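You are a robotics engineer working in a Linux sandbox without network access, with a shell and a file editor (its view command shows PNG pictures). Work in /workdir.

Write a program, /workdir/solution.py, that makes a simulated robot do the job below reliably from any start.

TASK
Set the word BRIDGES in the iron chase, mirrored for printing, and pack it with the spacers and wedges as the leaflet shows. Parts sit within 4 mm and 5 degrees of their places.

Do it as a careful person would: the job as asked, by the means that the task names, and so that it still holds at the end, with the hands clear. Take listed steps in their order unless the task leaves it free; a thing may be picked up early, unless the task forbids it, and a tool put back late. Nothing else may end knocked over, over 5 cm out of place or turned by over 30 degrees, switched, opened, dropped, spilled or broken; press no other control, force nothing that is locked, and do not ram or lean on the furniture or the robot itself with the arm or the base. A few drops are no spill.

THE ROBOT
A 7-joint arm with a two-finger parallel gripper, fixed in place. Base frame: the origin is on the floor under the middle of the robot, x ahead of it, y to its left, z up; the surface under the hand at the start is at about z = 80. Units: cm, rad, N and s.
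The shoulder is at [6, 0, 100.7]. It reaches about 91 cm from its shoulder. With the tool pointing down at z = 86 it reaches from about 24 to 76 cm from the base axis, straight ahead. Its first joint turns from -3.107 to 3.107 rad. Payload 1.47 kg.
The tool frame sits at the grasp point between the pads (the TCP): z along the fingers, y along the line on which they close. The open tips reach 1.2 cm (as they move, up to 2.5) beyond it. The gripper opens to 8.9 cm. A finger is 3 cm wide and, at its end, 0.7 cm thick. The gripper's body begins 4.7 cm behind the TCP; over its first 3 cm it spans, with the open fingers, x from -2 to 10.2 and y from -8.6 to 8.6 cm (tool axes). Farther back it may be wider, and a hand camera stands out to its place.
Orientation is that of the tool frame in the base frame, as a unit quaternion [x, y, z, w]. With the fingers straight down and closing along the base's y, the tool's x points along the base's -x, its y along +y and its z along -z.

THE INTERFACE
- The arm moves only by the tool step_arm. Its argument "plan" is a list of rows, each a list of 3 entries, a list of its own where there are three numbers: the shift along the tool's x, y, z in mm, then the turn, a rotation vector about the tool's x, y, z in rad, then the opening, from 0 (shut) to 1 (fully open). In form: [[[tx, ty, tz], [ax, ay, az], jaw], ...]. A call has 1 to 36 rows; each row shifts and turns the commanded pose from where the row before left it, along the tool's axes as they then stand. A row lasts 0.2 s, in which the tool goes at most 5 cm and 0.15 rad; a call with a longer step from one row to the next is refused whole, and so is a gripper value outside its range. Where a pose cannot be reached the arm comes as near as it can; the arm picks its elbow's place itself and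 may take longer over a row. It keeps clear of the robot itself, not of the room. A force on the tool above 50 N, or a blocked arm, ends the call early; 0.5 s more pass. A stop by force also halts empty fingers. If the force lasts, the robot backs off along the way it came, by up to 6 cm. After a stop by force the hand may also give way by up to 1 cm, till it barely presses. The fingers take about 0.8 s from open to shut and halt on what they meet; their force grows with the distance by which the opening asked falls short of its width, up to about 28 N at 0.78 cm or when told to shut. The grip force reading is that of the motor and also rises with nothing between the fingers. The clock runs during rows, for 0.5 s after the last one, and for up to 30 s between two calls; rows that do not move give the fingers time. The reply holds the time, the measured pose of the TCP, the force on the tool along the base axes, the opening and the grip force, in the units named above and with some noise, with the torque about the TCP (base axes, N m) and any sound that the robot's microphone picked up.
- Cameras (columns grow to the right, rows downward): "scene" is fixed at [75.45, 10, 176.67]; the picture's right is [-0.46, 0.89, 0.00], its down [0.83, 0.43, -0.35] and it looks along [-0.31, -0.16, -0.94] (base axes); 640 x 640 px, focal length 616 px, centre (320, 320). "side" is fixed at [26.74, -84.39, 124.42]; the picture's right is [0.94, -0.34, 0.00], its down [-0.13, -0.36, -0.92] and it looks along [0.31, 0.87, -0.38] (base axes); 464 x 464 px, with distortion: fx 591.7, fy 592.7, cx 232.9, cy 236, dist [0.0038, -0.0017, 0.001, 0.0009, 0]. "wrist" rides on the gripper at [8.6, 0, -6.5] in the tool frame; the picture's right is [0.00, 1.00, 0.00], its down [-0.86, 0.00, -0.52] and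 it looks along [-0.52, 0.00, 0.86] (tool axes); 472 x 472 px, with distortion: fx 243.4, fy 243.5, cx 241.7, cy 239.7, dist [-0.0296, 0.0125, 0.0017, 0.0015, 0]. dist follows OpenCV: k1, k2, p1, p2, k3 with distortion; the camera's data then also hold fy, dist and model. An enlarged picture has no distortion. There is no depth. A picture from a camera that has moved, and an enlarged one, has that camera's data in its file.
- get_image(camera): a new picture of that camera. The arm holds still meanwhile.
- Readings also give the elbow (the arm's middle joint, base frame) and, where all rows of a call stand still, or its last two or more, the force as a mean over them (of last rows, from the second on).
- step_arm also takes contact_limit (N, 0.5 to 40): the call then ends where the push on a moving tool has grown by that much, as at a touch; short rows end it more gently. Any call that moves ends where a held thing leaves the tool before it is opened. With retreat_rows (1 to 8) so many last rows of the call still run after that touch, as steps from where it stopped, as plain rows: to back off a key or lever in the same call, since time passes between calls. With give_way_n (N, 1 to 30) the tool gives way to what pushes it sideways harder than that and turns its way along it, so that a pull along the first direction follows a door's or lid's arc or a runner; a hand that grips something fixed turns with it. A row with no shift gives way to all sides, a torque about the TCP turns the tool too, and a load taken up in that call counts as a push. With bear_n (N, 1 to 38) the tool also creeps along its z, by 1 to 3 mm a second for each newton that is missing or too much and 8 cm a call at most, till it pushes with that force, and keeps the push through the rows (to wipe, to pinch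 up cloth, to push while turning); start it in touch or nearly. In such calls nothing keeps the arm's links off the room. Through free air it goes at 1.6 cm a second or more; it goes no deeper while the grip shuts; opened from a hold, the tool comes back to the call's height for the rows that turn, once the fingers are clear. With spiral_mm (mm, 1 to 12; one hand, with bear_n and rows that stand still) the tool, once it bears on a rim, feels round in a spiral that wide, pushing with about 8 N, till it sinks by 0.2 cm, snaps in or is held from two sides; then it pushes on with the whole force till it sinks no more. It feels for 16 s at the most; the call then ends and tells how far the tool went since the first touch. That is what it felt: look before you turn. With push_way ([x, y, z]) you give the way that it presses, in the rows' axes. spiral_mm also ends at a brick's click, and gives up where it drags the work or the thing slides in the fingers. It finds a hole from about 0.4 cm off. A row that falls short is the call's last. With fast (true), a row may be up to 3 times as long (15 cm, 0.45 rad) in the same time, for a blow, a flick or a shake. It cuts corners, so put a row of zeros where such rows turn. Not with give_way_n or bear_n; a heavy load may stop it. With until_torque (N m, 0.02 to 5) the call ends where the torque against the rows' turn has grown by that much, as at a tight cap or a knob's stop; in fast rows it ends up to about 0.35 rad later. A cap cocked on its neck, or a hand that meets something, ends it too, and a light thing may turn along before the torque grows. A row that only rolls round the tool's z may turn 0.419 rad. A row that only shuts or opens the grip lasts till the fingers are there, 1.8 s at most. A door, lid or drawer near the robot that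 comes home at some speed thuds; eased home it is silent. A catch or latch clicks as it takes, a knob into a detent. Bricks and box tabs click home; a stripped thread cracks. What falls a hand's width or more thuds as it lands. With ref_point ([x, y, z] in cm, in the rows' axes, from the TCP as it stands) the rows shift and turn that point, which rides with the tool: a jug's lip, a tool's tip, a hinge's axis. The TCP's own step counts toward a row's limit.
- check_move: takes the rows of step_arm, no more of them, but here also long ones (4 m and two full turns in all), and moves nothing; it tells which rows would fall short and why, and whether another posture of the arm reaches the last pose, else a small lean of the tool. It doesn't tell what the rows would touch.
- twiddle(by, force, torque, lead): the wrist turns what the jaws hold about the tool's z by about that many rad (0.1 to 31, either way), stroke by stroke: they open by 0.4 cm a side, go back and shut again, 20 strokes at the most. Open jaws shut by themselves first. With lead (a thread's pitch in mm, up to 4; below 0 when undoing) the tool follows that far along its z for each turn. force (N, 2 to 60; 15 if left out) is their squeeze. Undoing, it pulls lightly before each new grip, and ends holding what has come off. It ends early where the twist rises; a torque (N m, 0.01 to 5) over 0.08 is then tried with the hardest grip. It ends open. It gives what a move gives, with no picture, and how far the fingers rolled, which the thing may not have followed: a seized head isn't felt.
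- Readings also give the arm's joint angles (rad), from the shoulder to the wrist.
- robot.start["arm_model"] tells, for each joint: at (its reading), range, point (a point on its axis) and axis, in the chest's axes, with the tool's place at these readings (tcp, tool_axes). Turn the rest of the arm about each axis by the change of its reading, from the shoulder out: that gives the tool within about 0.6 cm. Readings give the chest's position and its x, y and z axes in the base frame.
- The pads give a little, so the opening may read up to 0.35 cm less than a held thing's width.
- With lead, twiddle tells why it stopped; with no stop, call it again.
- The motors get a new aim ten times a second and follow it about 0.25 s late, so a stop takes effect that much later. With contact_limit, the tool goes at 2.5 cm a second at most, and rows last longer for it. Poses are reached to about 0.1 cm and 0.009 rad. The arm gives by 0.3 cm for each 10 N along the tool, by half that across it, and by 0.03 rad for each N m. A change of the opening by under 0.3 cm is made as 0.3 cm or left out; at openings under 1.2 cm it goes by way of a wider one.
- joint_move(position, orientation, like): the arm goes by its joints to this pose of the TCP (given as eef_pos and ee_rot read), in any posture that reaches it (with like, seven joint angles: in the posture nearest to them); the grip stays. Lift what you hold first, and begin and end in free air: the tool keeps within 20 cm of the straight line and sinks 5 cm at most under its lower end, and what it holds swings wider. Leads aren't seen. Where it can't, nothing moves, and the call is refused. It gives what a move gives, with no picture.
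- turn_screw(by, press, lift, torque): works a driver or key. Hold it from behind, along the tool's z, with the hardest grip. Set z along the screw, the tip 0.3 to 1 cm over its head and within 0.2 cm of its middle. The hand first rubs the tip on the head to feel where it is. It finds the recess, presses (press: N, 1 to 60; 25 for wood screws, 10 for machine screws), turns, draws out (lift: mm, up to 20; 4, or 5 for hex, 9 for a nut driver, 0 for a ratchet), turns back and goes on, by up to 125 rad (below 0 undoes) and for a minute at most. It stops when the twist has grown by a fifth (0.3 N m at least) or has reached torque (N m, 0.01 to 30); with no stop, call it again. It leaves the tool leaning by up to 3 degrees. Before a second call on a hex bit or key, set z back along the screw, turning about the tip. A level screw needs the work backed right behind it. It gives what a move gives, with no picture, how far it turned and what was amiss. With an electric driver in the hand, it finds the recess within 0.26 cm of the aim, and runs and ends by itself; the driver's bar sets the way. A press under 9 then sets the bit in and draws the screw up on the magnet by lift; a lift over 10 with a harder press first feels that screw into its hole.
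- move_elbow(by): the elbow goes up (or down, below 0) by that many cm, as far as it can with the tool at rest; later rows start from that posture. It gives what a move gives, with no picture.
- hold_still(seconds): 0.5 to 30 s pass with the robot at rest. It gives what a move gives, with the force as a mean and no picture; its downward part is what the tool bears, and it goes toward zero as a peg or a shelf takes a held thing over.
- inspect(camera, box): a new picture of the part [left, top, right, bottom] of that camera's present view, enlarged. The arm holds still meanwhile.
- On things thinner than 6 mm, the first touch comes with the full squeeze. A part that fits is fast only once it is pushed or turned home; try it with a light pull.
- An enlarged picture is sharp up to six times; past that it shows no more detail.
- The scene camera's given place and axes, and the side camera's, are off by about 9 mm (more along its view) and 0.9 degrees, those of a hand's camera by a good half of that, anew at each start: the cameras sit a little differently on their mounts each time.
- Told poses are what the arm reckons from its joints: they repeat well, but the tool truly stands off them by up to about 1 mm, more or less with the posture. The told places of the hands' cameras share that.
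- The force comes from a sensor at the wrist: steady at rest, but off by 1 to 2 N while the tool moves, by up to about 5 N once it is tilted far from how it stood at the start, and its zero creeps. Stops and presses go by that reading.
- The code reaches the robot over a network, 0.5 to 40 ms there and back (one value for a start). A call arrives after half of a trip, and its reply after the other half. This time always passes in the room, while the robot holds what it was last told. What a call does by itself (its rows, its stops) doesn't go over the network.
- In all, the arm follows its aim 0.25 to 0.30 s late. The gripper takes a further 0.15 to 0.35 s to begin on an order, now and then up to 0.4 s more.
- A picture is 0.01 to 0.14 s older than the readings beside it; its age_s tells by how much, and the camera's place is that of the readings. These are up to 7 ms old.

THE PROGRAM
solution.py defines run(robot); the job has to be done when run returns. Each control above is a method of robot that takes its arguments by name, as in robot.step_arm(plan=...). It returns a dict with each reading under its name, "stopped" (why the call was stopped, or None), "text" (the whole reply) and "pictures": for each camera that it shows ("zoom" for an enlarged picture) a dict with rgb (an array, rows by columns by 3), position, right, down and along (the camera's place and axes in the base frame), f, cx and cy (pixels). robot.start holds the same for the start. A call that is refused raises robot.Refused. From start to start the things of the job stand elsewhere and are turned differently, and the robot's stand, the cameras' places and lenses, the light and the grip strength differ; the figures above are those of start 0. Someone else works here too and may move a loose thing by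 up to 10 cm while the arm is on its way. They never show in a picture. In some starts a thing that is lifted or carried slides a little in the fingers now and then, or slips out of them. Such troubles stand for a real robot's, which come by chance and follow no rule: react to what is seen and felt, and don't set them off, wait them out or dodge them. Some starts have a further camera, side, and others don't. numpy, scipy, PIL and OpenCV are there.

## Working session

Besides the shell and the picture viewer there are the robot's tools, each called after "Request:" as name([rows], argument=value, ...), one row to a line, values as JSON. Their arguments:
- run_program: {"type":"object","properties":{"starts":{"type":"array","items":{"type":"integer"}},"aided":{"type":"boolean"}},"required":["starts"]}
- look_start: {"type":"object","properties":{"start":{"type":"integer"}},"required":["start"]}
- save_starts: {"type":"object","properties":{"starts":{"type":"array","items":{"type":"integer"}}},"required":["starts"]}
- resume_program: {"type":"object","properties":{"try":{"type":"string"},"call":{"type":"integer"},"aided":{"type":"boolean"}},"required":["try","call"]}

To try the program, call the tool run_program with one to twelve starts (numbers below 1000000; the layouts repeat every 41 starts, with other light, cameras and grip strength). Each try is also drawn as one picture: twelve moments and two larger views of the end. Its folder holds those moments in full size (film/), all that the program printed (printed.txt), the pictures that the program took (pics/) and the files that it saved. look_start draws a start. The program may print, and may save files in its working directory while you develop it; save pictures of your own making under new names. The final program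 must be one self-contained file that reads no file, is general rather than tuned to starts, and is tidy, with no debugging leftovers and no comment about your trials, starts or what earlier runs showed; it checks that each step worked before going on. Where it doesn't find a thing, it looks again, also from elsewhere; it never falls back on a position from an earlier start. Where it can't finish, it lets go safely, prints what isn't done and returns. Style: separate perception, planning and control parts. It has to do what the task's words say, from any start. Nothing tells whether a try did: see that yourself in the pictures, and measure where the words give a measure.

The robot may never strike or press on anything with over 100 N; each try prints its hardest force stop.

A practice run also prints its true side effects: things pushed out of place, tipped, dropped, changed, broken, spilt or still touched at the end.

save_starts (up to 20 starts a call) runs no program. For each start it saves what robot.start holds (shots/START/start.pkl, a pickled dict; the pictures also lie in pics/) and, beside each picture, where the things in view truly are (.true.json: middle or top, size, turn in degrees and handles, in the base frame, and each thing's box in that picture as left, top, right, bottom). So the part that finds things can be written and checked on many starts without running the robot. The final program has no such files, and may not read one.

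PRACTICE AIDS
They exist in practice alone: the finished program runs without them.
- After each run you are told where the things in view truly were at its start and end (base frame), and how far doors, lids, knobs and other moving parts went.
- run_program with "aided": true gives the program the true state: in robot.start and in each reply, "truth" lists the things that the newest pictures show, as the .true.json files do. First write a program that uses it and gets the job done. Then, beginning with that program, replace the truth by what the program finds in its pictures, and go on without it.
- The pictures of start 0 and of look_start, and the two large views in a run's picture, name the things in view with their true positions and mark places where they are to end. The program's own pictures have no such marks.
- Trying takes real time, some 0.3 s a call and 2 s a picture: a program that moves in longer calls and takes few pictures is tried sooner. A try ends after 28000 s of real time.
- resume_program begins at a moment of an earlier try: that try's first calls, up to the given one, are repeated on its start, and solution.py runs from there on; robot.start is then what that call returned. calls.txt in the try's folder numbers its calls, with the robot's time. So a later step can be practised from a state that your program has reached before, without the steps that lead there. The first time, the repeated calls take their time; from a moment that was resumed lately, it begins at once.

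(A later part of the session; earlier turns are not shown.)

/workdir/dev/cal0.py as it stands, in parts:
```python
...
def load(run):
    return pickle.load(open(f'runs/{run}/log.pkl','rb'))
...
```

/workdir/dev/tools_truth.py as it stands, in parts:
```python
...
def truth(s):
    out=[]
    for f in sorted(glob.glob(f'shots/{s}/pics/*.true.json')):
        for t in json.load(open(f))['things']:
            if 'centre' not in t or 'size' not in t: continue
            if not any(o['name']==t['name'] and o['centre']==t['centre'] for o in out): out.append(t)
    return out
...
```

```bash
cd /workdir && cat dev/base0.py dev/e4.py dev/tools_truth.py dev/mont.py
```

```text
import numpy as np, pickle
from scipy.spatial.transform import Rotation as Rot
def down(h):
    c,s=np.cos(h),np.sin(h)
    return np.array([[c,s,0],[s,-c,0],[0,0,-1.]])
def tip(gap):
    y=3.5465-(8.89-gap)/2
    return 1.2+np.sqrt(5.5**2-y*y)-4.204
class Arm:
    def __init__(s,robot):
        s.r=robot; s.up(robot.start); s.jaw=1.0; s.log=[]
    def up(s,st):
        s.st=st; s.p=np.array(st['eef_pos'],float); s.R=Rot.from_quat(st['ee_rot']).as_matrix(); return st
    def rows(s,p,R,step=4.0,ang=0.14):
        rv=Rot.from_matrix(s.R.T@R).as_rotvec(); d=np.array(p)-s.p
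        n=int(max(1,np.ceil(np.linalg.norm(d)/step),np.ceil(np.linalg.norm(rv)/ang)))
        out=[];Rc=s.R
        for i in range(n):
            out.append([list(map(float,Rc.T@d/n*10)),list(map(float,rv/n)),float(s.jaw)]); Rc=Rc@Rot.from_rotvec(rv/n).as_matrix()
        return out
    def go(s,p,R=None,step=4.0,say=True,**k):
        R=s.R if R is None else R
        st=s.up(s.r.step_arm(plan=s.rows(p,R,step),**k))
        if say: print('go',np.round(p,2),'err',np.round(s.p-p,2),np.round(Rot.from_matrix(s.R@R.T).as_rotvec(),3),'q',st['joint angles'],'F',st['force'],st['stopped'],'t',st['t'],list(st['pictures']))
        return st
    def grip(s,gap,n=1):
        s.jaw=gap/8.89
        st=s.up(s.r.step_arm(plan=[[[0,0,0],[0,0,0],float(s.jaw)]]*n))
        print('grip',gap,st['finger_gap'],st['grip_force'],st['force'],st['t'])
        return st
    def pic(s,tag,cam='wrist',box=None):
        st=s.r.get_image(camera=cam) if box is None else s.r.inspect(camera=cam,box=[int(b) for b in box])
        s.log.append((tag,st)); return st
    def save(s,name='log.pkl'):
        pickle.dump(s.log,open(name,'wb'))
def proj(c,P):
    d=np.array(P)-c['position']; z=d@c['along']
    return np.array([c['cx']+c['f']*(d@c['right'])/z,c['cy']+c['f']*(d@c['down'])/z])
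def things(st):
    return st['truth']
def zoomat(a,tag,cam,P,half,c=None):
    if c is None: c=a.pic(tag+'_full',cam)['pictures'][cam]
    u=proj(c,P); w=c['f']*half/((np.array(P)-c['position'])@c['along']); n=c['rgb'].shape[0]
    b=np.clip([u[0]-w,u[1]-w,u[0]+w,u[1]+w],0,n)
    return a.pic(tag,cam,b)
def run(robot):
    a=Arm(robot); R=down(np.pi/2)
    def tr(st,n): return [(t['centre'],t['yaw'],t['tilt'],t['foot_top_z']) for t in st['truth'] if t['name']==n]
    def step(d,n=1,**k):
        d=R.T@np.array(d)*10
        return a.up(robot.step_arm(plan=[[list(map(float,d)),[0,0,0],a.jaw]]*n,**k))
    a.go([42,0,100],R,say=False); a.go([57,-9,90],R,say=False); a.grip(2.0)
    for i in range(4): step([0,0,0]); print('zero',a.p,a.st['ee_rot'])
    for ax in (1,0,2):
        for sg in (1,-1):
            o=[]
            for i in range(7): step(np.eye(3)[ax]*0.02*sg); o.append(a.p.copy())
            print('small',ax,sg,[list(map(float,np.round(x-[57,-9,90],2))) for x in o])
    a.go([41,-26,90],R,say=False)
    for depth in (0.3,0.7,1.1,1.35):
        z=81.5-depth+tip(2.0); a.go([41.9,-26,z],R,say=False); st=step([0.04,0,0],36,contact_limit=1.5)
        print('board side depth',depth,'outer',round(44.6-a.p[0]-1.0,2),a.p,st['force'],bool(st['stopped']))
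    a.go([41,-26,90],R,say=False); a.go([57,-9,90],R,say=False)
    for lim,sp in ((0.6,0.03),(1.0,0.03),(1.0,0.1),(1.5,0.05),(2.0,0.05)):
        a.go([57.3,-16.9,81.87+0.3+tip(2.0)],R,say=False); st=step([0,-sp,0],int(1.0/sp),contact_limit=lim)
        print('chase wall',lim,sp,a.p,st['force'],bool(st['stopped']),st['t'])
    a.go([57,-9,90],R,say=False); print(tr(a.pic('x'),'iron chase'))
    # shallow grip of a long spacer
    a.go([55.9,-32.8,90],R,say=False); a.grip(2.4); print(tr(a.pic('x'),'long spacer'))
    a.go([55.9,-32.8,83.1-0.6+tip(1.3)],R); a.grip(0); a.go([55.9,-32.8,89],R); r=a.pic('held',box=[0,0,472,472]); r['pose']=(a.p,a.R,a.st['finger_gap']); print(tr(r,'long spacer'),a.st['finger_gap'],a.st['force'])
    a.go([60.3,-9.1,86.2],R); r=a.pic('held2',box=[0,0,472,472]); r['pose']=(a.p,a.R,a.st['finger_gap']); print(tr(r,'long spacer'))
    for off in (0.3,0.12,0.06,0,-0.06,-0.12):
        a.go([60.3,-9.1+off,85.7],R,say=False); st=step([0,0,-0.05],20,contact_limit=1.0)
        r=a.pic('ins',box=[160,0,330,170]); print('insert',off,a.p,st['force'],st['wrist_torque'],bool(st['stopped']),tr(r,'long spacer')[-1:])
        step([0,0,0.3],3)
    a.go([60.3,-9.1,85.7],R,say=False); st=step([0,0,-0.05],30,contact_limit=1.0); print(a.p,st['stopped'])
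    a.grip(1.9); a.go([60.3,-9.1,92],R); r=a.pic('after',box=[0,0,472,472]); print(tr(r,'long spacer'),tr(r,'iron chase'))
    # letter
    a.grip(5.2); Rb=down(np.radians(94)); a.go([49.6,14.4,90],Rb); a.go([49.6,14.4,81.5+1.1+tip(4)],Rb); a.grip(0); a.go([49.6,14.4,89],Rb)
    r=a.pic('heldB',box=[120,170,360,410]); r['pose']=(a.p,a.R,a.st['finger_gap']); print(tr(r,'letter b block'),a.st['force'])
    a.go([56.9,-17.4,89],R); a.go([56.9,-17.4,85.9],R);  r=a.pic('heldB2',box=[120,170,360,410]); r['pose']=(a.p,a.R,a.st['finger_gap'])
    st=step([0,0,-0.05],20,contact_limit=1.5); print(a.p,st['stopped']); a.grip(4.4); a.go([56.9,-17.4,90],R); r=a.pic('afterB',box=[0,0,472,472]); print(tr(r,'letter b block'))
    a.grip(3.8); a.go([47.5,-1.6,90],R); a.go([47.5,-1.6,81.5+2.4+tip(2.6)],R); a.grip(0); a.go([47.5,-1.6,90],R); print(a.up(robot.hold_still(seconds=1))['force']); r=a.pic('heldW',box=[120,170,360,410]); r['pose']=(a.p,a.R,a.st['finger_gap'])
    a.save()
import json,glob,pickle,sys
import numpy as np
def truth(s):
    out=[]
    for f in sorted(glob.glob(f'shots/{s}/pics/*.true.json')):
        for t in json.load(open(f))['things']:
            if 'centre' not in t or 'size' not in t: continue
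            if not any(o['name']==t['name'] and o['centre']==t['centre'] for o in out): out.append(t)
    return out
if __name__=='__main__':
    for s in map(int,sys.argv[1:]):
        d=pickle.load(open(f'shots/{s}/start.pkl','rb'))
        print('==',s,d['eef_pos'],list(d['pictures']),d['pictures']['scene']['position'],d['pictures']['scene']['f'],d['pictures']['wrist']['f'])
        for t in sorted(truth(s),key=lambda t:t['name']):
            n=t['name'].replace('letter ','').replace(' block','')
            print(n,*t['centre'],t['yaw'],(f"TILT {t['tilt']} {t['size']} {t['foot_top_z']}" if t['tilt'] else ''), {k:v for k,v in t.items() if k not in('name','centre','size','yaw','tilt','foot_top_z','box')} or '',end='; ')
        print()
import sys
from PIL import Image
# usage: mont.py out cols size files...
out,cols,size=sys.argv[1],int(sys.argv[2]),int(sys.argv[3]); fs=sys.argv[4:]
rows=(len(fs)+cols-1)//cols
m=Image.new('RGB',(cols*size,rows*size))
for k,f in enumerate(fs):
    im=Image.open(f).convert('RGB'); s=size/max(im.size)
    m.paste(im.resize((int(im.size[0]*s),int(im.size[1]*s)),Image.LANCZOS),((k%cols)*size,(k//cols)*size))
m.save(out)
```

```bash
cd /workdir && cat dev/cal0.py dev/cal1.py dev/cal2.py
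```

```text
import pickle,numpy as np,cv2,sys
from scipy.spatial.transform import Rotation as Rot
np.set_printoptions(precision=3,suppress=True,linewidth=200)
def rv(v): return cv2.Rodrigues(np.array(v,float))[0]
def edges(img,uv,uv2,reach):
    t=uv2-uv; t/=np.linalg.norm(t,axis=1)[:,None]; n=np.c_[t[:,1],-t[:,0]]
    step=max(0.5,reach/10); s=np.arange(-12,13)*step
    im=cv2.GaussianBlur(img,(0,0),max(0.6,step*0.7))
    prof=0
    for k in (-1.5,0,1.5):
        q=(uv+k*t)[:,None]+s[None,:,None]*n[:,None]-0.5
        prof=prof+cv2.remap(im,q[...,0].astype('f4'),q[...,1].astype('f4'),cv2.INTER_LINEAR)/3
    g=np.linalg.norm(prof[:,2:]-prof[:,:-2],axis=2); ss=s[1:-1]
    k=np.clip(np.argmax(g*np.exp(-0.5*(ss/reach)**2),1),1,len(ss)-2); i=np.arange(len(k))
    a,b,c=g[i,k-1],g[i,k],g[i,k+1]
    off=ss[k]+step*np.clip(0.5*(a-c)/np.minimum(a-2*b+c,-1e-6),-1,1)
    return n,uv+off[:,None]*n,b
def load(run):
    return pickle.load(open(f'runs/{run}/log.pkl','rb'))
A=np.radians(31.13); M=np.array([[0,-np.cos(A),-np.sin(A)],[1,0,0],[0,-np.sin(A),np.cos(A)]])
def cam(r,x,mode):
    c=list(r['pictures'].values())[0]; C=np.array([c['right'],c['down'],c['along']]).T
    Rt=C@M.T; p=c['position']-Rt@np.array([8.626,0,-6.49])-np.array([-0.146,0.031,-0.042])
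    if mode>=1: p=r['pose'][0]
    if mode>=2: Rt=r['pose'][1]
    return Rt@rv(x[3:6])@M, p+Rt@(np.array([8.626,0,-6.49])+x[:3]), c
def pr(K,P):
    R,p,c=K; q=(P-p)@R
    return q[:,:2]/q[:,2:]*c['f']+[c['cx'],c['cy']]
def chase_pts(d):
    Lo,Wo,Li,Wi,H,F=d
    out=[]
    for (a,b,z,kind) in ((Lo/2,Wo/2,H,'o'),(Li/2,Wi/2,H,'it'),(Li/2,Wi/2,F,'ib')):
        for n in ((1,0),(-1,0),(0,1),(0,-1)):
            m=20 if n[0] else 44
            for u in np.linspace(-.85,.85,m):
                P=[n[0]*a,u*b,z] if n[0] else [u*a,n[1]*b,z]
                out.append(P+[abs(n[1]),abs(n[0]),0]+[n[0],n[1],0]+[('o','it','ib').index(kind)])
    return np.array(out)
def world(x):
    E=chase_pts(x[10:16]); R=rv([0,0,x[9]]); return E[:,:3]@R.T+x[6:9],E[:,3:6]@R.T,E[:,6:9]@R.T,E[:,9]
def solve(L,mode,free_all):
    x=np.r_[np.zeros(6),57.3,-9.1,81.5,-np.pi/2,22.4,10.7,20,8.3,1.3,0.3]; x0=x.copy()
    for stage,reach in enumerate((20,14,10,7,5,4,3,2,2,2)):
        obs=[]; free=list(range(10)) if stage<5 else free_all
        P,T,N,kind=world(x)
        for t,r in L:
            K=cam(r,x,mode); v=K[1]-P; fac=(v*N).sum(1)/np.linalg.norm(v,axis=1)
            ok=np.where(kind==0,fac<-0.02,np.where(kind==1,fac>0.02,fac<-0.02))
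            ok&=(kind>0)|(stage>3); uv=pr(K,P); ok&=(uv>10).all(1)&(uv<462).all(1)
            img=np.sqrt(K[2]['rgb'].astype('f4')/255) if 0 else K[2]['rgb'].astype('f4')/255
            n,q,g=edges(img,uv[ok],pr(K,P+.05*T)[ok],reach); obs.append((r,ok,n,q))
        def res(x):
            P=world(x)[0]
            return np.concatenate([((pr(cam(r,x,mode),P[ok])-q)*n).sum(1) for r,ok,n,q in obs])
        for it in range(3):
            r0=res(x); J=np.array([(res(x+1e-4*e)-r0)/1e-4 for e in np.eye(16)[free]]).T
            w=1/(1+(r0/(reach/4))**2)
            x[free]-=np.linalg.solve(J.T@(J*w[:,None])+1e-3*np.eye(len(free)),J.T@(w*r0))
    r0=res(x); k=0; per=[]
    for r,ok,n,q in obs: per.append(np.median(abs(r0[k:k+ok.sum()]))); k+=ok.sum()
    print(mode,x,np.median(abs(r0)),np.array(per)); return x
if __name__=='__main__':
    L=[(t,r) for t,r in load('006_start0') if t.startswith('chase') or t in('c_r','c_l')]
    for mode in (0,1,2):
        solve(L,mode,list(range(14))+[15])
    x=solve(L,0,list(range(10))+[12,13,15])
    ims=[]
    for t,r in L[:9]+L[-2:]+L[:1]:
        K=cam(r,x,0); im=K[2]['rgb'].copy()
        for u in pr(K,world(x)[0]): cv2.circle(im,(int(u[0]*16-8),int(u[1]*16-8)),12,(255,0,0),-1,cv2.LINE_AA,4)
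        ims.append(im)
    cv2.imwrite('pics/m1.png',np.vstack([np.hstack(ims[i:i+3]) for i in (0,6)])[...,::-1])
from cal0 import *
X=np.array([0.48,0.50,-0.15,0.0005,0.0105,0.002])
L5=dict(load('005_start0')); L6=dict(load('006_start0'))
def rect(K,T,w,h,px=0.01):
    gx,gy=np.meshgrid((np.arange(int(w/px))+.5)*px-w/2,h/2-(np.arange(int(h/px))+.5)*px)
    P=np.stack([gx,gy,0*gx],-1).reshape(-1,3)@T[0].T+T[1]
    uv=(pr(K,P)-.5).reshape(gx.shape+(2,)).astype('f4')
    return cv2.remap(K[2]['rgb'],uv[...,0],uv[...,1],cv2.INTER_CUBIC)
if __name__=='__main__':
    tr={t['name']:t for t in L5['Lb']['truth']}
    import json
    tr={t['name']:t for t in json.load(open('shots/0/pics/000_scene.true.json'))['things']}
    ims=[];G={}
    for n in 'bridges':
        t=tr[f'letter {n} block']; K=cam(L5['L'+n],X,0); w=t['size'][0]
        x=np.array([*t['centre'][:2],np.radians(t['yaw'])]); z=t['foot_top_z'][1]
        E=[];Tn=[]
        for u in np.linspace(-.9,.9,30):
            E+=[[w/2,2*u,0],[-w/2,2*u,0],[u*w/2,2,0],[u*w/2,-2,0]]; Tn+=[[0,1,0],[0,1,0],[1,0,0],[1,0,0]]
        E=np.array(E);Tn=np.array(Tn)
        x=np.r_[x,1,1]
        def W(x): return (E*[x[3],x[4],1])@rv([0,0,x[2]]).T+np.r_[x[:2],z-0.33]
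        img=K[2]['rgb'].astype('f4')/255
        # start from the glyph's bounding box
        for it in range(2):
            im=rect(K,(rv([0,0,x[2]]),np.r_[x[:2],z]),3.6,4.8).astype('f4'); wood=(im[...,0]-im[...,2])/(im.sum(2)+1)
            m=cv2.morphologyEx(((wood<0.12)&(im[...,1]<im[...,0]+8)&(im.sum(2)<400)).astype('u1'),cv2.MORPH_OPEN,np.ones((5,5)))
            k,lab,st,_=cv2.connectedComponentsWithStats(m); b=st[1+np.argmax(st[1:,4])]
            x[:2]+=(rv([0,0,x[2]])@[(b[0]+b[2]/2)*.01-1.8,2.4-(b[1]+b[3]/2)*.01,0])[:2]
        for reach in (4,3,2,2):
            nn,q,g=edges(img,pr(K,W(x)),pr(K,W(x)+.05*Tn@rv([0,0,x[2]]).T),reach)
            f=lambda x:((pr(K,W(x))-q)*nn).sum(1)
            for it in range(3):
                r0=f(x); J=np.array([(f(x+1e-4*e)-r0)/1e-4 for e in np.eye(5)]).T; ww=1/(1+(r0/1)**2)
                x-=np.linalg.solve(J.T@(J*ww[:,None]),J.T@(ww*r0))
        print(n,t['centre'],t['yaw'],x[:2],np.degrees(x[2]),'size',x[3]*w,x[4]*4,np.median(abs(f(x))))
        im=rect(K,(rv([0,0,x[2]]),np.r_[x[:2],z]),3.6,4.8).astype('f4')
        wood=(im[...,0]-im[...,2])/(im.sum(2)+1)
        m=((wood<0.12)&(im[...,1]<im[...,0]+8)&(im.sum(2)<400)).astype('u1')
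        m=cv2.morphologyEx(m,cv2.MORPH_OPEN,np.ones((5,5)))
        k,lab,st,_=cv2.connectedComponentsWithStats(m); m=(lab==1+np.argmax(st[1:,4])).astype('u1')
        ys,xs=np.nonzero(m); print(n,w,'glyph x',xs.min()*.01-1.8,(xs.max()+1)*.01-1.8,'y',2.4-(ys.max()+1)*.01,2.4-ys.min()*.01)
        G[n]=m
        im=im.astype('u1').copy()
        for g in np.arange(-1.5,1.6,.5): cv2.line(im,(int(180+g*100),0),(int(180+g*100),480),(0,0,255),1)
        for g in np.arange(-2,2.1,.5): cv2.line(im,(0,int(240+g*100)),(360,int(240+g*100)),(0,0,255),1)
        ims.append(im)
    pickle.dump(G,open('dev/glyphmasks.pkl','wb'))
    ims.append(ims[0]*0)
    cv2.imwrite('pics/m1.png',np.vstack([np.hstack(ims[:4]),np.hstack(ims[4:])])[...,::-1])
from cal1 import *
STROKES={
 'B':[[(.87,-1.8),(.87,1.8)],[(1.14,1.53),(-.77,1.53),(-.77,.09),(1.14,.09)],[(1.14,.09),(-.87,.09),(-.87,-1.53),(1.14,-1.53)]],
 'R':[[(.92,-1.8),(.92,1.8)],[(1.19,1.53),(-.82,1.53),(-.82,-.09),(1.19,-.09)],[(.07,0),(-.95,-1.66)]],
 'I':[[(0,-1.8),(0,1.8)]],
 'D':[[(.97,-1.8),(.97,1.8)],[(1.24,1.53),(-.97,1.53),(-.97,-1.53),(1.24,-1.53)]],
 'G':[[(-1.09,.92),(-.8,1.53),(1.02,1.53),(1.02,-1.53),(-1.02,-1.53),(-1.02,.11)],[(-1.29,-.15),(.16,-.15)]],
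 'E':[[(.68,-1.8),(.68,1.8)],[(.95,1.53),(-.95,1.53)],[(.95,.06),(-.68,.06)],[(.95,-1.53),(-.95,-1.53)]],
 'S':[[(-.84,.92),(-.55,1.53),(.77,1.53),(.77,0),(-.77,0),(-.77,-1.53),(.55,-1.53),(.84,-.92)]]}
def mask(n,cut):
    m=np.zeros((480,360),'u1')
    for s in STROKES[n]:
        s=np.array(s); line=[s[0]]
        for a,b,c in zip(s,s[1:],s[2:]):
            p=b+(a-b)*min(.5,cut/np.linalg.norm(a-b)); q=b+(c-b)*min(.5,cut/np.linalg.norm(c-b))
            line+=[(1-t)**2*p+2*t*(1-t)*b+t*t*q for t in np.linspace(0.01,.99,9)]
        line=np.array(line+[s[-1]]); d=np.diff(line,axis=0); d/=np.linalg.norm(d,axis=1)[:,None]
        t=np.r_[d[:1],d[:-1]+d[1:],d[-1:]]; t/=np.linalg.norm(t,axis=1)[:,None]; nn=t[:,::-1]*[1,-1]*.265
        P=np.r_[line+nn,(line-nn)[::-1]]
        cv2.fillPoly(m,[np.round((P*[100,-100]+[179.5,239.5])*16).astype('i4')],1,shift=4)
    return m
G=pickle.load(open('dev/glyphmasks.pkl','rb'))
for cut in (.5,.6,.7,.8,.9): print(cut,[int((mask(n,cut)!=G[n.lower()]).sum()) for n in STROKES])
top=np.hstack([np.dstack([mask(n,.7),G[n.lower()],G[n.lower()]])[::2,::2]*255 for n in STROKES])
def grid(im,w,h,px):
    im=im.copy()
    for g in np.arange(-10,10,.5):
        c=(0,0,255) if g%1==0 else (120,200,255)
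        cv2.line(im,(int((w/2+g)/px),0),(int((w/2+g)/px),2000),c if g else (255,0,0),1); cv2.line(im,(0,int((h/2-g)/px)),(2000,int((h/2-g)/px)),c if g else (255,0,0),1)
    return im
def fr(x,y): x=np.array(x,float);y=np.array(y,float); return np.array([x,y,np.cross(x,y)]).T
px=.0125
W=np.array([47.45,-1.6,81.5]); ims=[]
ims.append(grid(rect(cam(L6['sw_end'],X,0),(fr([1,0,0],[0,0,1]),W+[0,1.9,2]),4,5,px),4,5,px))
ims.append(grid(rect(cam(L6['sw_end'],X,0),(fr([1,0,0],[0,0,1]),W+[0,1.2,2]),4,5,px),4,5,px))
ims.append(grid(rect(cam(L6['sw_side'],X,0),(fr([0,1,0],[0,0,1]),W+[-.6,0,2]),5,5,px),5,5,px))
ims.append(grid(rect(cam(L6['sw_top'],X,0),(fr([1,0,0],[0,1,0]),W+[0,0,3.7]),2.75,5,px),2.75,5,px))
mid=np.hstack(ims); ims=[]
for g in ('fing4','fing1.3'):
    r=L6[g]; K=cam(r,X,1); p,R,gap=r['pose']; print(gap)
    ims.append(grid(rect(K,(R@fr([0,1,0],[0,0,1]),p+R@[1.5,gap/2,0]),4,5.5,px),4,5.5,px))
    ims.append(grid(rect(K,(R@fr([0,1,0],[0,0,1]),p+R@[0.85,gap/2,0]),3.875,5.5,px),3.875,5.5,px))
bot=np.hstack(ims); w=min(top.shape[1],mid.shape[1],bot.shape[1])
cv2.imwrite('pics/m1.png',np.vstack([top[:,:w],mid[:,:w],bot[:,:w]])[...,::-1])
# leaflet: triangulate through edge fit
def Wl(x):
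    E=[];T=[]
    for u in np.linspace(.03,.97,40):
        E+=[[(u-.5)*x[5],x[6],0],[(u-.5)*x[5],0,0],[x[5]/2,u*x[6],0],[-x[5]/2,u*x[6],0]]; T+=[[1,0,0],[1,0,0],[0,1,0],[0,1,0]]
    R=rv([0,0,x[3]])@rv([x[4],0,0]); return np.array(E)@R.T+x[:3],np.array(T)@R.T
for sl in (55,60,65):
  x=np.array([64.8,-10.5,80.2,-np.pi/2,np.radians(sl),42,26.3/np.sin(np.radians(sl))])
  for reach in (16,12,8,5,3,2):
    obs=[];P,T=Wl(x)
    for t in ('leaf','leaf2','leaf3','full'):
        K=cam(L6[t],X,0); uv=pr(K,P); ok=(uv>5).all(1)&(uv<467).all(1)&((P-K[1])@K[0][:,2]>1); n,q,g=edges(K[2]['rgb'].astype('f4'),uv[ok],pr(K,P+.05*T)[ok],reach); obs.append((K,ok,n,q))
    f=lambda x:np.concatenate([((pr(K,Wl(x)[0][ok])-q)*n).sum(1) for K,ok,n,q in obs])
    for it in range(3):
        r0=f(x); J=np.array([(f(x+1e-4*e)-r0)/1e-4 for e in np.eye(7)]).T; ww=1/(1+(r0/(reach/4))**2)
        x-=np.linalg.solve(J.T@(J*ww[:,None])+np.diag([0,0,100,0,0,0,0]),J.T@(ww*r0))
  print('leaflet',x,np.degrees(x[4]),np.median(abs(f(x))),Wl(x)[0].max(0))
im=L6['leaf_above']['pictures']['zoom']['rgb']
H=cv2.getPerspectiveTransform(np.float32([[379.5,319],[38.5,369.5],[23,211],[355,151.5]]),np.float32([[0,0],[22.4,0],[22.4,10.7],[0,10.7]])*50+50)
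cv2.imwrite('pics/m2.png',grid(cv2.warpPerspective(im,H,(1220,635),flags=cv2.INTER_CUBIC),24.4,12.7,.02)[...,::-1] if 0 else cv2.warpPerspective(im,H,(1220,635),flags=cv2.INTER_CUBIC)[...,::-1])
```

View /workdir/start0/pics/000_scene.png

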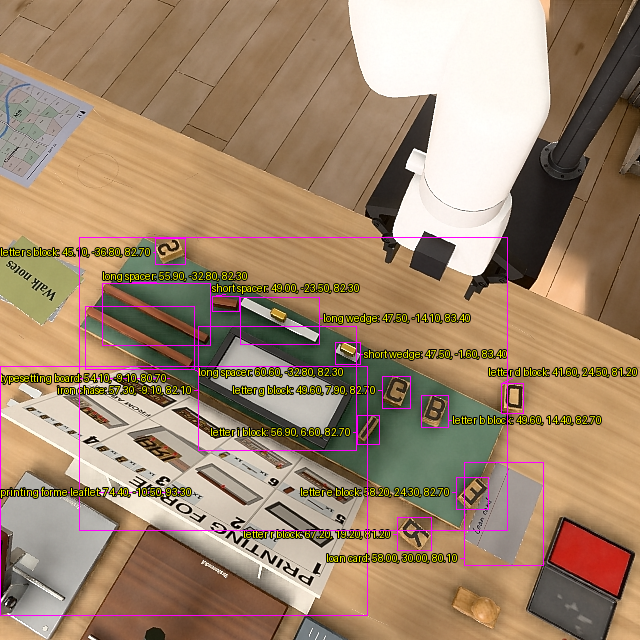

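```bash
cd /workdir && ls runs/007_start0 runs/007_start0/pics runs/006_start0/pics shots/0 shots/0/pics; python3 dev/mont.py pics/m1.png 3 472 runs/007_start0/pics/*zoom*.png; python3 dev/tools_truth.py 0 8 9 14
```

```text
runs/006_start0/pics:
000_scene.json
000_scene.png
000_side.json
000_side.png
000_wrist.json
000_wrist.png
003_zoom.json
003_zoom.png
007_zoom.json
007_zoom.png
010_zoom.json
010_zoom.png
014_zoom.json
014_zoom.png
018_zoom.json
018_zoom.png
021_zoom.json
021_zoom.png
025_zoom.json
025_zoom.png
028_zoom.json
028_zoom.png
032_zoom.json
032_zoom.png
033_zoom.json
033_zoom.png
034_wrist.json
034_wrist.png
037_zoom.json
037_zoom.png
041_zoom.json
041_zoom.png
044_zoom.json
044_zoom.png
048_zoom.json
048_zoom.png
052_zoom.json
052_zoom.png
057_zoom.json
057_zoom.png
062_zoom.json
062_zoom.png
066_zoom.json
066_zoom.png
070_zoom.json
070_zoom.png
075_zoom.json
075_zoom.png
081_zoom.json
081_zoom.png
086_zoom.json
086_zoom.png
088_zoom.json
088_zoom.png
090_zoom.json
090_zoom.png

runs/007_start0:
calls.txt
film
film.png
log.pkl
pics
printed.txt
solution.py

runs/007_start0/pics:
000_scene.json
000_scene.png
000_side.json
000_side.png
000_wrist.json
000_wrist.png
086_wrist.json
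086_wrist.png
089_wrist.json
089_wrist.png
094_zoom.json
094_zoom.png
096_zoom.json
096_zoom.png
100_zoom.json
100_zoom.png
105_zoom.json
105_zoom.png
110_zoom.json
110_zoom.png
115_zoom.json
115_zoom.png
120_zoom.json
120_zoom.png
125_zoom.json
125_zoom.png
133_zoom.json
133_zoom.png
140_zoom.json
140_zoom.png
143_zoom.json
143_zoom.png
148_zoom.json
148_zoom.png
155_zoom.json
155_zoom.png

shots/0:
pics
start.pkl

shots/0/pics:
000_scene.json
000_scene.png
000_scene.true.json
000_side.json
000_side.png
000_side.true.json
000_wrist.json
000_wrist.png
000_wrist.true.json
== 0 [43.83, 5.83, 114.59] ['scene', 'wrist', 'side'] [ 75.45  10.   176.67] 615.5 243.4
iron chase 57.3 -9.1 82.1 -90.0  ; b 49.6 14.4 82.7 -86.0  ; d 41.6 24.5 81.2 109.0  ; e 58.2 24.3 82.7 71.0  ; g 49.6 7.9 82.7 -87.0  ; i 56.9 6.6 82.7 81.0  ; r 67.2 19.2 81.2 167.0  ; s 45.1 -36.8 82.7 -126.0  ; loan card 58.0 30.0 80.1 -180.0  ; long spacer 60.6 -32.8 82.3 -90.0  ; long spacer 55.9 -32.8 82.3 -90.0  ; long wedge 47.5 -14.1 83.4 -90.0  ; printing forme leaflet 74.4 -10.5 93.3 -90.0  ; short spacer 49.0 -23.5 82.3 108.0  ; short wedge 47.5 -1.6 83.4 -90.0  ; typesetting board 54.1 -9.1 80.7 -90.0  ; 
== 8 [41.78, 28.71, 106.61] ['scene', 'wrist', 'side'] [ 33.91 -10.17 181.44] 683.4 243.4
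ink pad 72.0 43.0 80.8 -90.0  ; b 55.8 13.1 82.7 -27.0  ; d 59.6 28.1 81.2 90.0  ; e 69.5 13.2 82.7 -118.0  ; g 60.9 20.9 82.7 63.0  ; i 62.9 8.8 82.7 -112.0  ; r 78.4 18.0 81.2 -91.0  ; s 58.3 -46.0 81.2 -102.0 TILT 90 [2.4, 4.0, 2.3] [80.0, 82.4] ; loan card 68.0 30.0 80.1 -180.0  ; long spacer 70.6 -32.8 82.3 -90.0  ; long spacer 65.9 -32.8 82.3 -90.0  ; long wedge 57.5 -14.1 83.4 -90.0  ; short spacer 57.6 -35.8 82.3 -24.0  ; short wedge 57.5 -1.6 83.4 -90.0  ; 
== 9 [34.87, -11.51, 115.06] ['scene', 'wrist', 'side'] [ 30.74  23.08 175.4 ] 665.2 243.4
iron chase 62.3 0.9 82.1 -90.0  ; b 50.3 25.9 82.7 93.0  ; d 47.4 32.4 81.9 50.0 TILT 20 [2.8, 4.0, 2.3] [80.0, 83.9] ; e 56.3 27.3 82.7 -68.0  ; g 50.9 21.8 82.7 106.0  ; i 63.9 17.0 82.7 81.0  ; r 74.4 26.2 81.2 -67.0  ; s 55.2 -25.6 82.7 82.0  ; long spacer 65.6 -22.8 82.3 -90.0  ; long spacer 60.9 -22.8 82.3 -90.0  ; long wedge 52.5 -4.1 83.4 -90.0  ; short spacer 47.7 -33.4 80.6 -95.0 TILT 90 [4.0, 1.3, 1.6] [80.0, 81.3] ; short wedge 52.5 8.4 83.4 -90.0  ; typesetting board 59.1 0.9 80.7 -90.0  ; 
== 14 [35.57, 29.62, 111.16] ['scene', 'wrist', 'side'] [ 19.47 -19.35 182.07] 646.6 243.4
ink pad 62.0 48.0 80.8 -90.0  ; b 49.6 19.4 82.7 -86.0  ; d 50.3 32.4 81.8 -135.0 TILT 35 [2.8, 4.0, 2.3] [80.0, 83.6] ; e 62.6 29.5 82.7 -54.0  ; g 45.7 14.0 82.7 -85.0  ; i 55.7 16.0 82.7 -65.0  ; r 68.1 23.3 81.2 30.0  ; s 45.5 -33.2 82.7 152.0  ; loan card 58.0 35.0 80.1 -180.0  ; long spacer 60.6 -27.8 82.3 -90.0  ; long spacer 55.2 -39.9 82.1 -94.0 TILT 5 [19.9, 1.3, 1.6] [80.4, 83.9] ; long wedge 47.5 -9.1 83.4 -90.0  ; short spacer 47.1 -24.1 82.3 -22.0  ; short wedge 47.5 3.4 83.4 -90.0  ; 
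```

View /workdir/pics/m1.png

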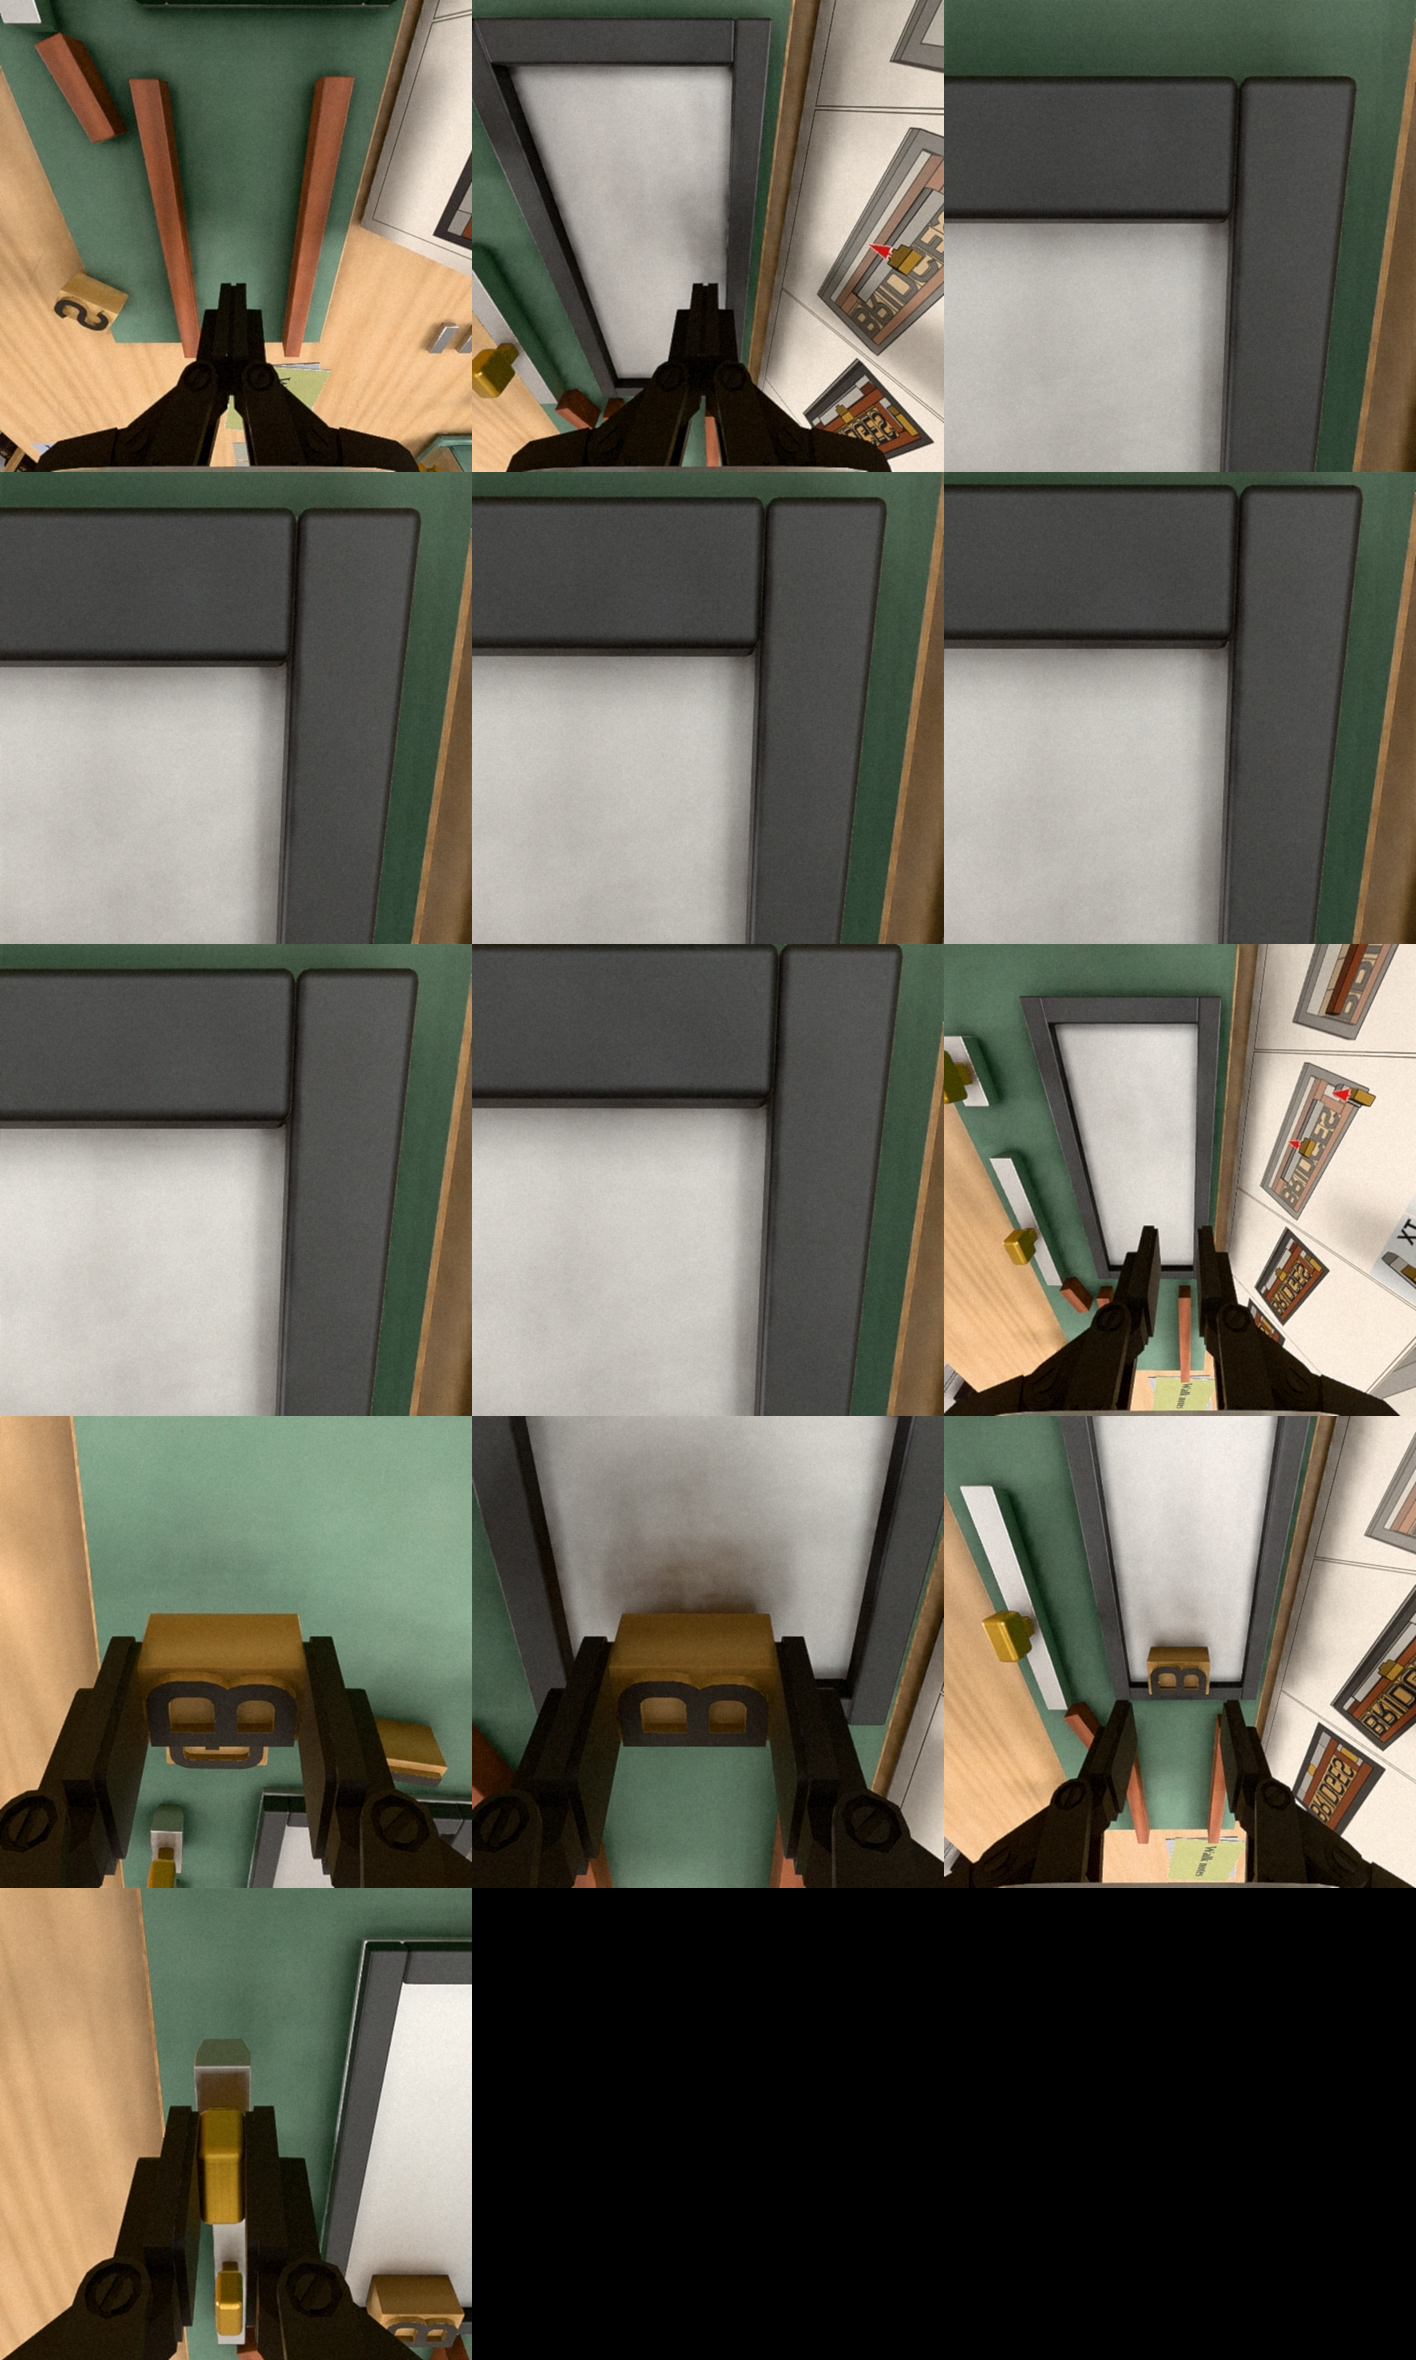

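```bash
cd /workdir
cat > dev/ext.py <<'E'
from tools_truth import *
from scipy.spatial.transform import Rotation as Rot
P=[]
for s in range(20):
    T=truth(s); d=pickle.load(open(f'shots/{s}/start.pkl','rb'))
    c=[t for t in T if t['name']=='iron chase']
    w=d['pictures']['wrist']; R=Rot.from_quat(d['ee_rot']).as_matrix()
    if s<20: print(s,d['eef_pos'],d['ee_rot'],np.round(R.T@(w['position']-np.array(d['eef_pos'])),2),np.round(R.T@w['along'],3),w['f'],w['rgb'].shape[:2],np.round(d['joint angles'],1))
    if not c: continue
    c=np.array(c[0]['centre'])
    for t in T:
        if 'letter' in t['name'] or 'spacer' in t['name'] or 'wedge' in t['name']: P.append(np.array(t['centre'])-c)
P=np.array(P); print(P.min(0),P.max(0))
import cv2
im=np.full((600,1100,3),255,'u1'); f=lambda x,y:(int(550-y*10),int(300-x*10))
cv2.rectangle(im,f(6.3,34),f(-12.7,-34),(0,160,0)); cv2.rectangle(im,f(7.3,19.6),f(22,-22.4),(0,0,0))
for p in P: cv2.circle(im,f(*p[:2]),4,(0,0,255),-1)
cv2.imwrite('pics/m2.png',im)
print(d['arm_model']); print([k for k in d])
E
python3 dev/ext.py
```

```text
0 [43.83, 5.83, 114.59] [0.0, 1.0, 0.0, 0.0] [ 8.76  0.05 -6.45] [-0.515 -0.     0.857] 243.4 (472, 472) [ 1.5 -0.6 -0.9  1.8 -0.5  1.7 -2.5]
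1 [48.11, -23.2, 106.25] [-0.001, 1.0, 0.0, 0.0] [ 8.53 -0.06 -6.45] [-0.517  0.     0.856] 243.4 (472, 472) [-0.5  0.  -0.   1.8  0.   1.4  2.6]
2 [41.67, -21.88, 113.17] [-0.001, 1.0, 0.0, 0.0] [ 8.64 -0.16 -6.48] [-0.517 -0.001  0.856] 243.4 (472, 472) [-0.7 -0.2  0.2  1.8  0.   1.6  2.6]
3 [42.84, -21.02, 106.03] [-0.001, 1.0, 0.0, 0.0] [ 8.67 -0.16 -6.45] [-0.517  0.     0.856] 243.4 (472, 472) [-0.7 -0.2  0.2  2.   0.   1.4  2.6]
4 [43.11, -3.71, 114.31] [-0.001, 1.0, 0.0, 0.0] [ 8.64  0.15 -6.46] [-0.517  0.001  0.856] 243.4 (472, 472) [-1.6 -0.7  0.9  1.8  0.6  1.8  2.5]
5 [39.11, -2.67, 111.73] [0.0, 1.0, 0.0, -0.001] [ 8.82  0.04 -6.42] [-0.518 -0.001  0.855] 243.4 (472, 472) [ 1.2 -0.8 -0.8  2.  -0.5  1.8 -2.6]
6 [32.63, -30.83, 107.88] [0.0, 1.0, 0.0, 0.0] [ 8.67  0.13 -6.47] [-0.517 -0.001  0.856] 243.4 (472, 472) [-0.8 -0.2 -0.   2.  -0.   1.4  2.3]
7 [35.57, -29.64, 113.94] [0.0, 1.0, 0.0, 0.0] [ 8.49  0.02 -6.47] [-0.519  0.002  0.855] 243.4 (472, 472) [-0.3 -0.2 -0.4  1.7 -0.1  1.6  2.4]
8 [41.78, 28.71, 106.61] [0.0, 1.0, 0.0, 0.0] [ 8.46 -0.01 -6.45] [-0.516  0.     0.856] 243.4 (472, 472) [ 0.7 -0.1  0.   1.8  0.   1.4 -2.5]
9 [34.87, -11.51, 115.06] [0.0, 1.0, 0.0, 0.0] [ 8.81 -0.01 -6.42] [-0.518  0.002  0.855] 243.4 (472, 472) [-1.6 -0.8  0.7  2.   0.5  1.8  2.2]
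10 [36.67, 13.76, 110.62] [-0.001, 1.0, 0.0, 0.002] [ 8.52  0.14 -6.46] [-0.515 -0.001  0.857] 243.4 (472, 472) [ 1.2 -0.6 -0.5  2.1 -0.3  1.6 -2.4]
11 [38.94, 23.76, 105.83] [0.0, 1.0, 0.0, 0.0] [ 8.6  -0.15 -6.45] [-0.518  0.     0.856] 243.4 (472, 472) [ 0.8 -0.3 -0.1  2.  -0.   1.4 -2.5]
12 [41.79, 19.89, 106.51] [-0.001, 1.0, 0.001, 0.0] [ 8.78  0.11 -6.46] [-0.518 -0.     0.856] 243.4 (472, 472) [ 1.2 -0.3 -0.6  2.  -0.2  1.4 -2.5]
13 [37.13, -26.47, 111.6] [0.0, 1.0, 0.001, 0.0] [ 8.49 -0.04 -6.46] [-0.518 -0.001  0.855] 243.4 (472, 472) [-0.6 -0.2 -0.1  1.8 -0.   1.5  2.5]
14 [35.57, 29.62, 111.16] [0.0, 1.0, 0.0, 0.0] [ 8.53  0.12 -6.44] [-0.516 -0.     0.857] 243.4 (472, 472) [ 0.8 -0.2 -0.   1.8 -0.   1.5 -2.4]
15 [38.19, -9.99, 112.46] [0.0, 1.0, 0.001, 0.001] [ 8.46 -0.05 -6.45] [-0.515 -0.002  0.857] 243.4 (472, 472) [-1.6 -0.8  0.8  2.   0.5  1.8  2.2]
16 [38.4, -25.86, 111.32] [-0.001, 1.0, 0.0, 0.0] [ 8.83 -0.13 -6.28] [-0.517 -0.001  0.856] 243.4 (472, 472) [-0.6 -0.2 -0.   1.8 -0.   1.5  2.5]
17 [38.88, -4.85, 113.7] [0.0, 1.0, 0.0, 0.0] [ 8.74  0.06 -6.47] [-0.517  0.001  0.856] 243.4 (472, 472) [ 1.2 -0.8 -0.8  1.9 -0.6  1.8 -2.7]
18 [39.09, -10.04, 112.12] [0.0, 1.0, 0.0, 0.0] [ 8.67  0.12 -6.48] [-0.517  0.     0.856] 243.4 (472, 472) [-1.6 -0.8  0.8  2.   0.5  1.8  2.3]
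19 [24.86, -41.06, 105.78] [0.0, 1.0, 0.0, 0.0] [ 8.51  0.02 -6.47] [-0.517 -0.001  0.856] 243.4 (472, 472) [-1.1 -0.1 -0.1  1.9 -0.   1.4  2. ]
[-16.  -37.3  -1.5] [12.1 38.1  1.3]
{'at': [-1.07547, -0.09372, -0.06196, 1.88408, -0.00576, 1.35176, 2.00573], 'range': [[-3.05433, 3.05433], [-2.02458, 2.05949], [-3.05433, 3.05433], [-0.05236, 3.15905], [-3.05433, 3.05433], [-1.65806, 3.10669], [-3.05433, 3.05433]], 'point': [[6.0, 0.0, 0.0], [6.0, 0.0, 0.0], [4.7, 2.41, 29.17], [6.89, -2.33, 29.66], [21.64, -34.2, 29.76], [21.64, -34.2, 29.76], [24.84, -41.08, 20.06]], 'axis': [[0.0, 0.0, 1.0], [0.8798, 0.4753, 0.0], [-0.0445, 0.0824, 0.9956], [0.9074, 0.4201, 0.0058], [0.4112, -0.8851, -0.218], [0.9069, 0.4213, 0.0001], [-0.0002, 0.0006, -1.0]], 'slides': [False, False, False, False, False, False, False], 'tcp': [24.84, -41.08, 5.08], 'tool_axes': [[-1.0, 0.0, 0.0002], [0.0, 1.0, 0.0006], [-0.0002, 0.0006, -1.0]]}
['stopped', 'text', 't', 'eef_pos', 'ee_rot', 'force', 'wrist_torque', 'finger_gap', 'grip_force', 'joint angles', 'elbow', 'chest position', 'chest axes', 'pictures', 'arm_model']
```

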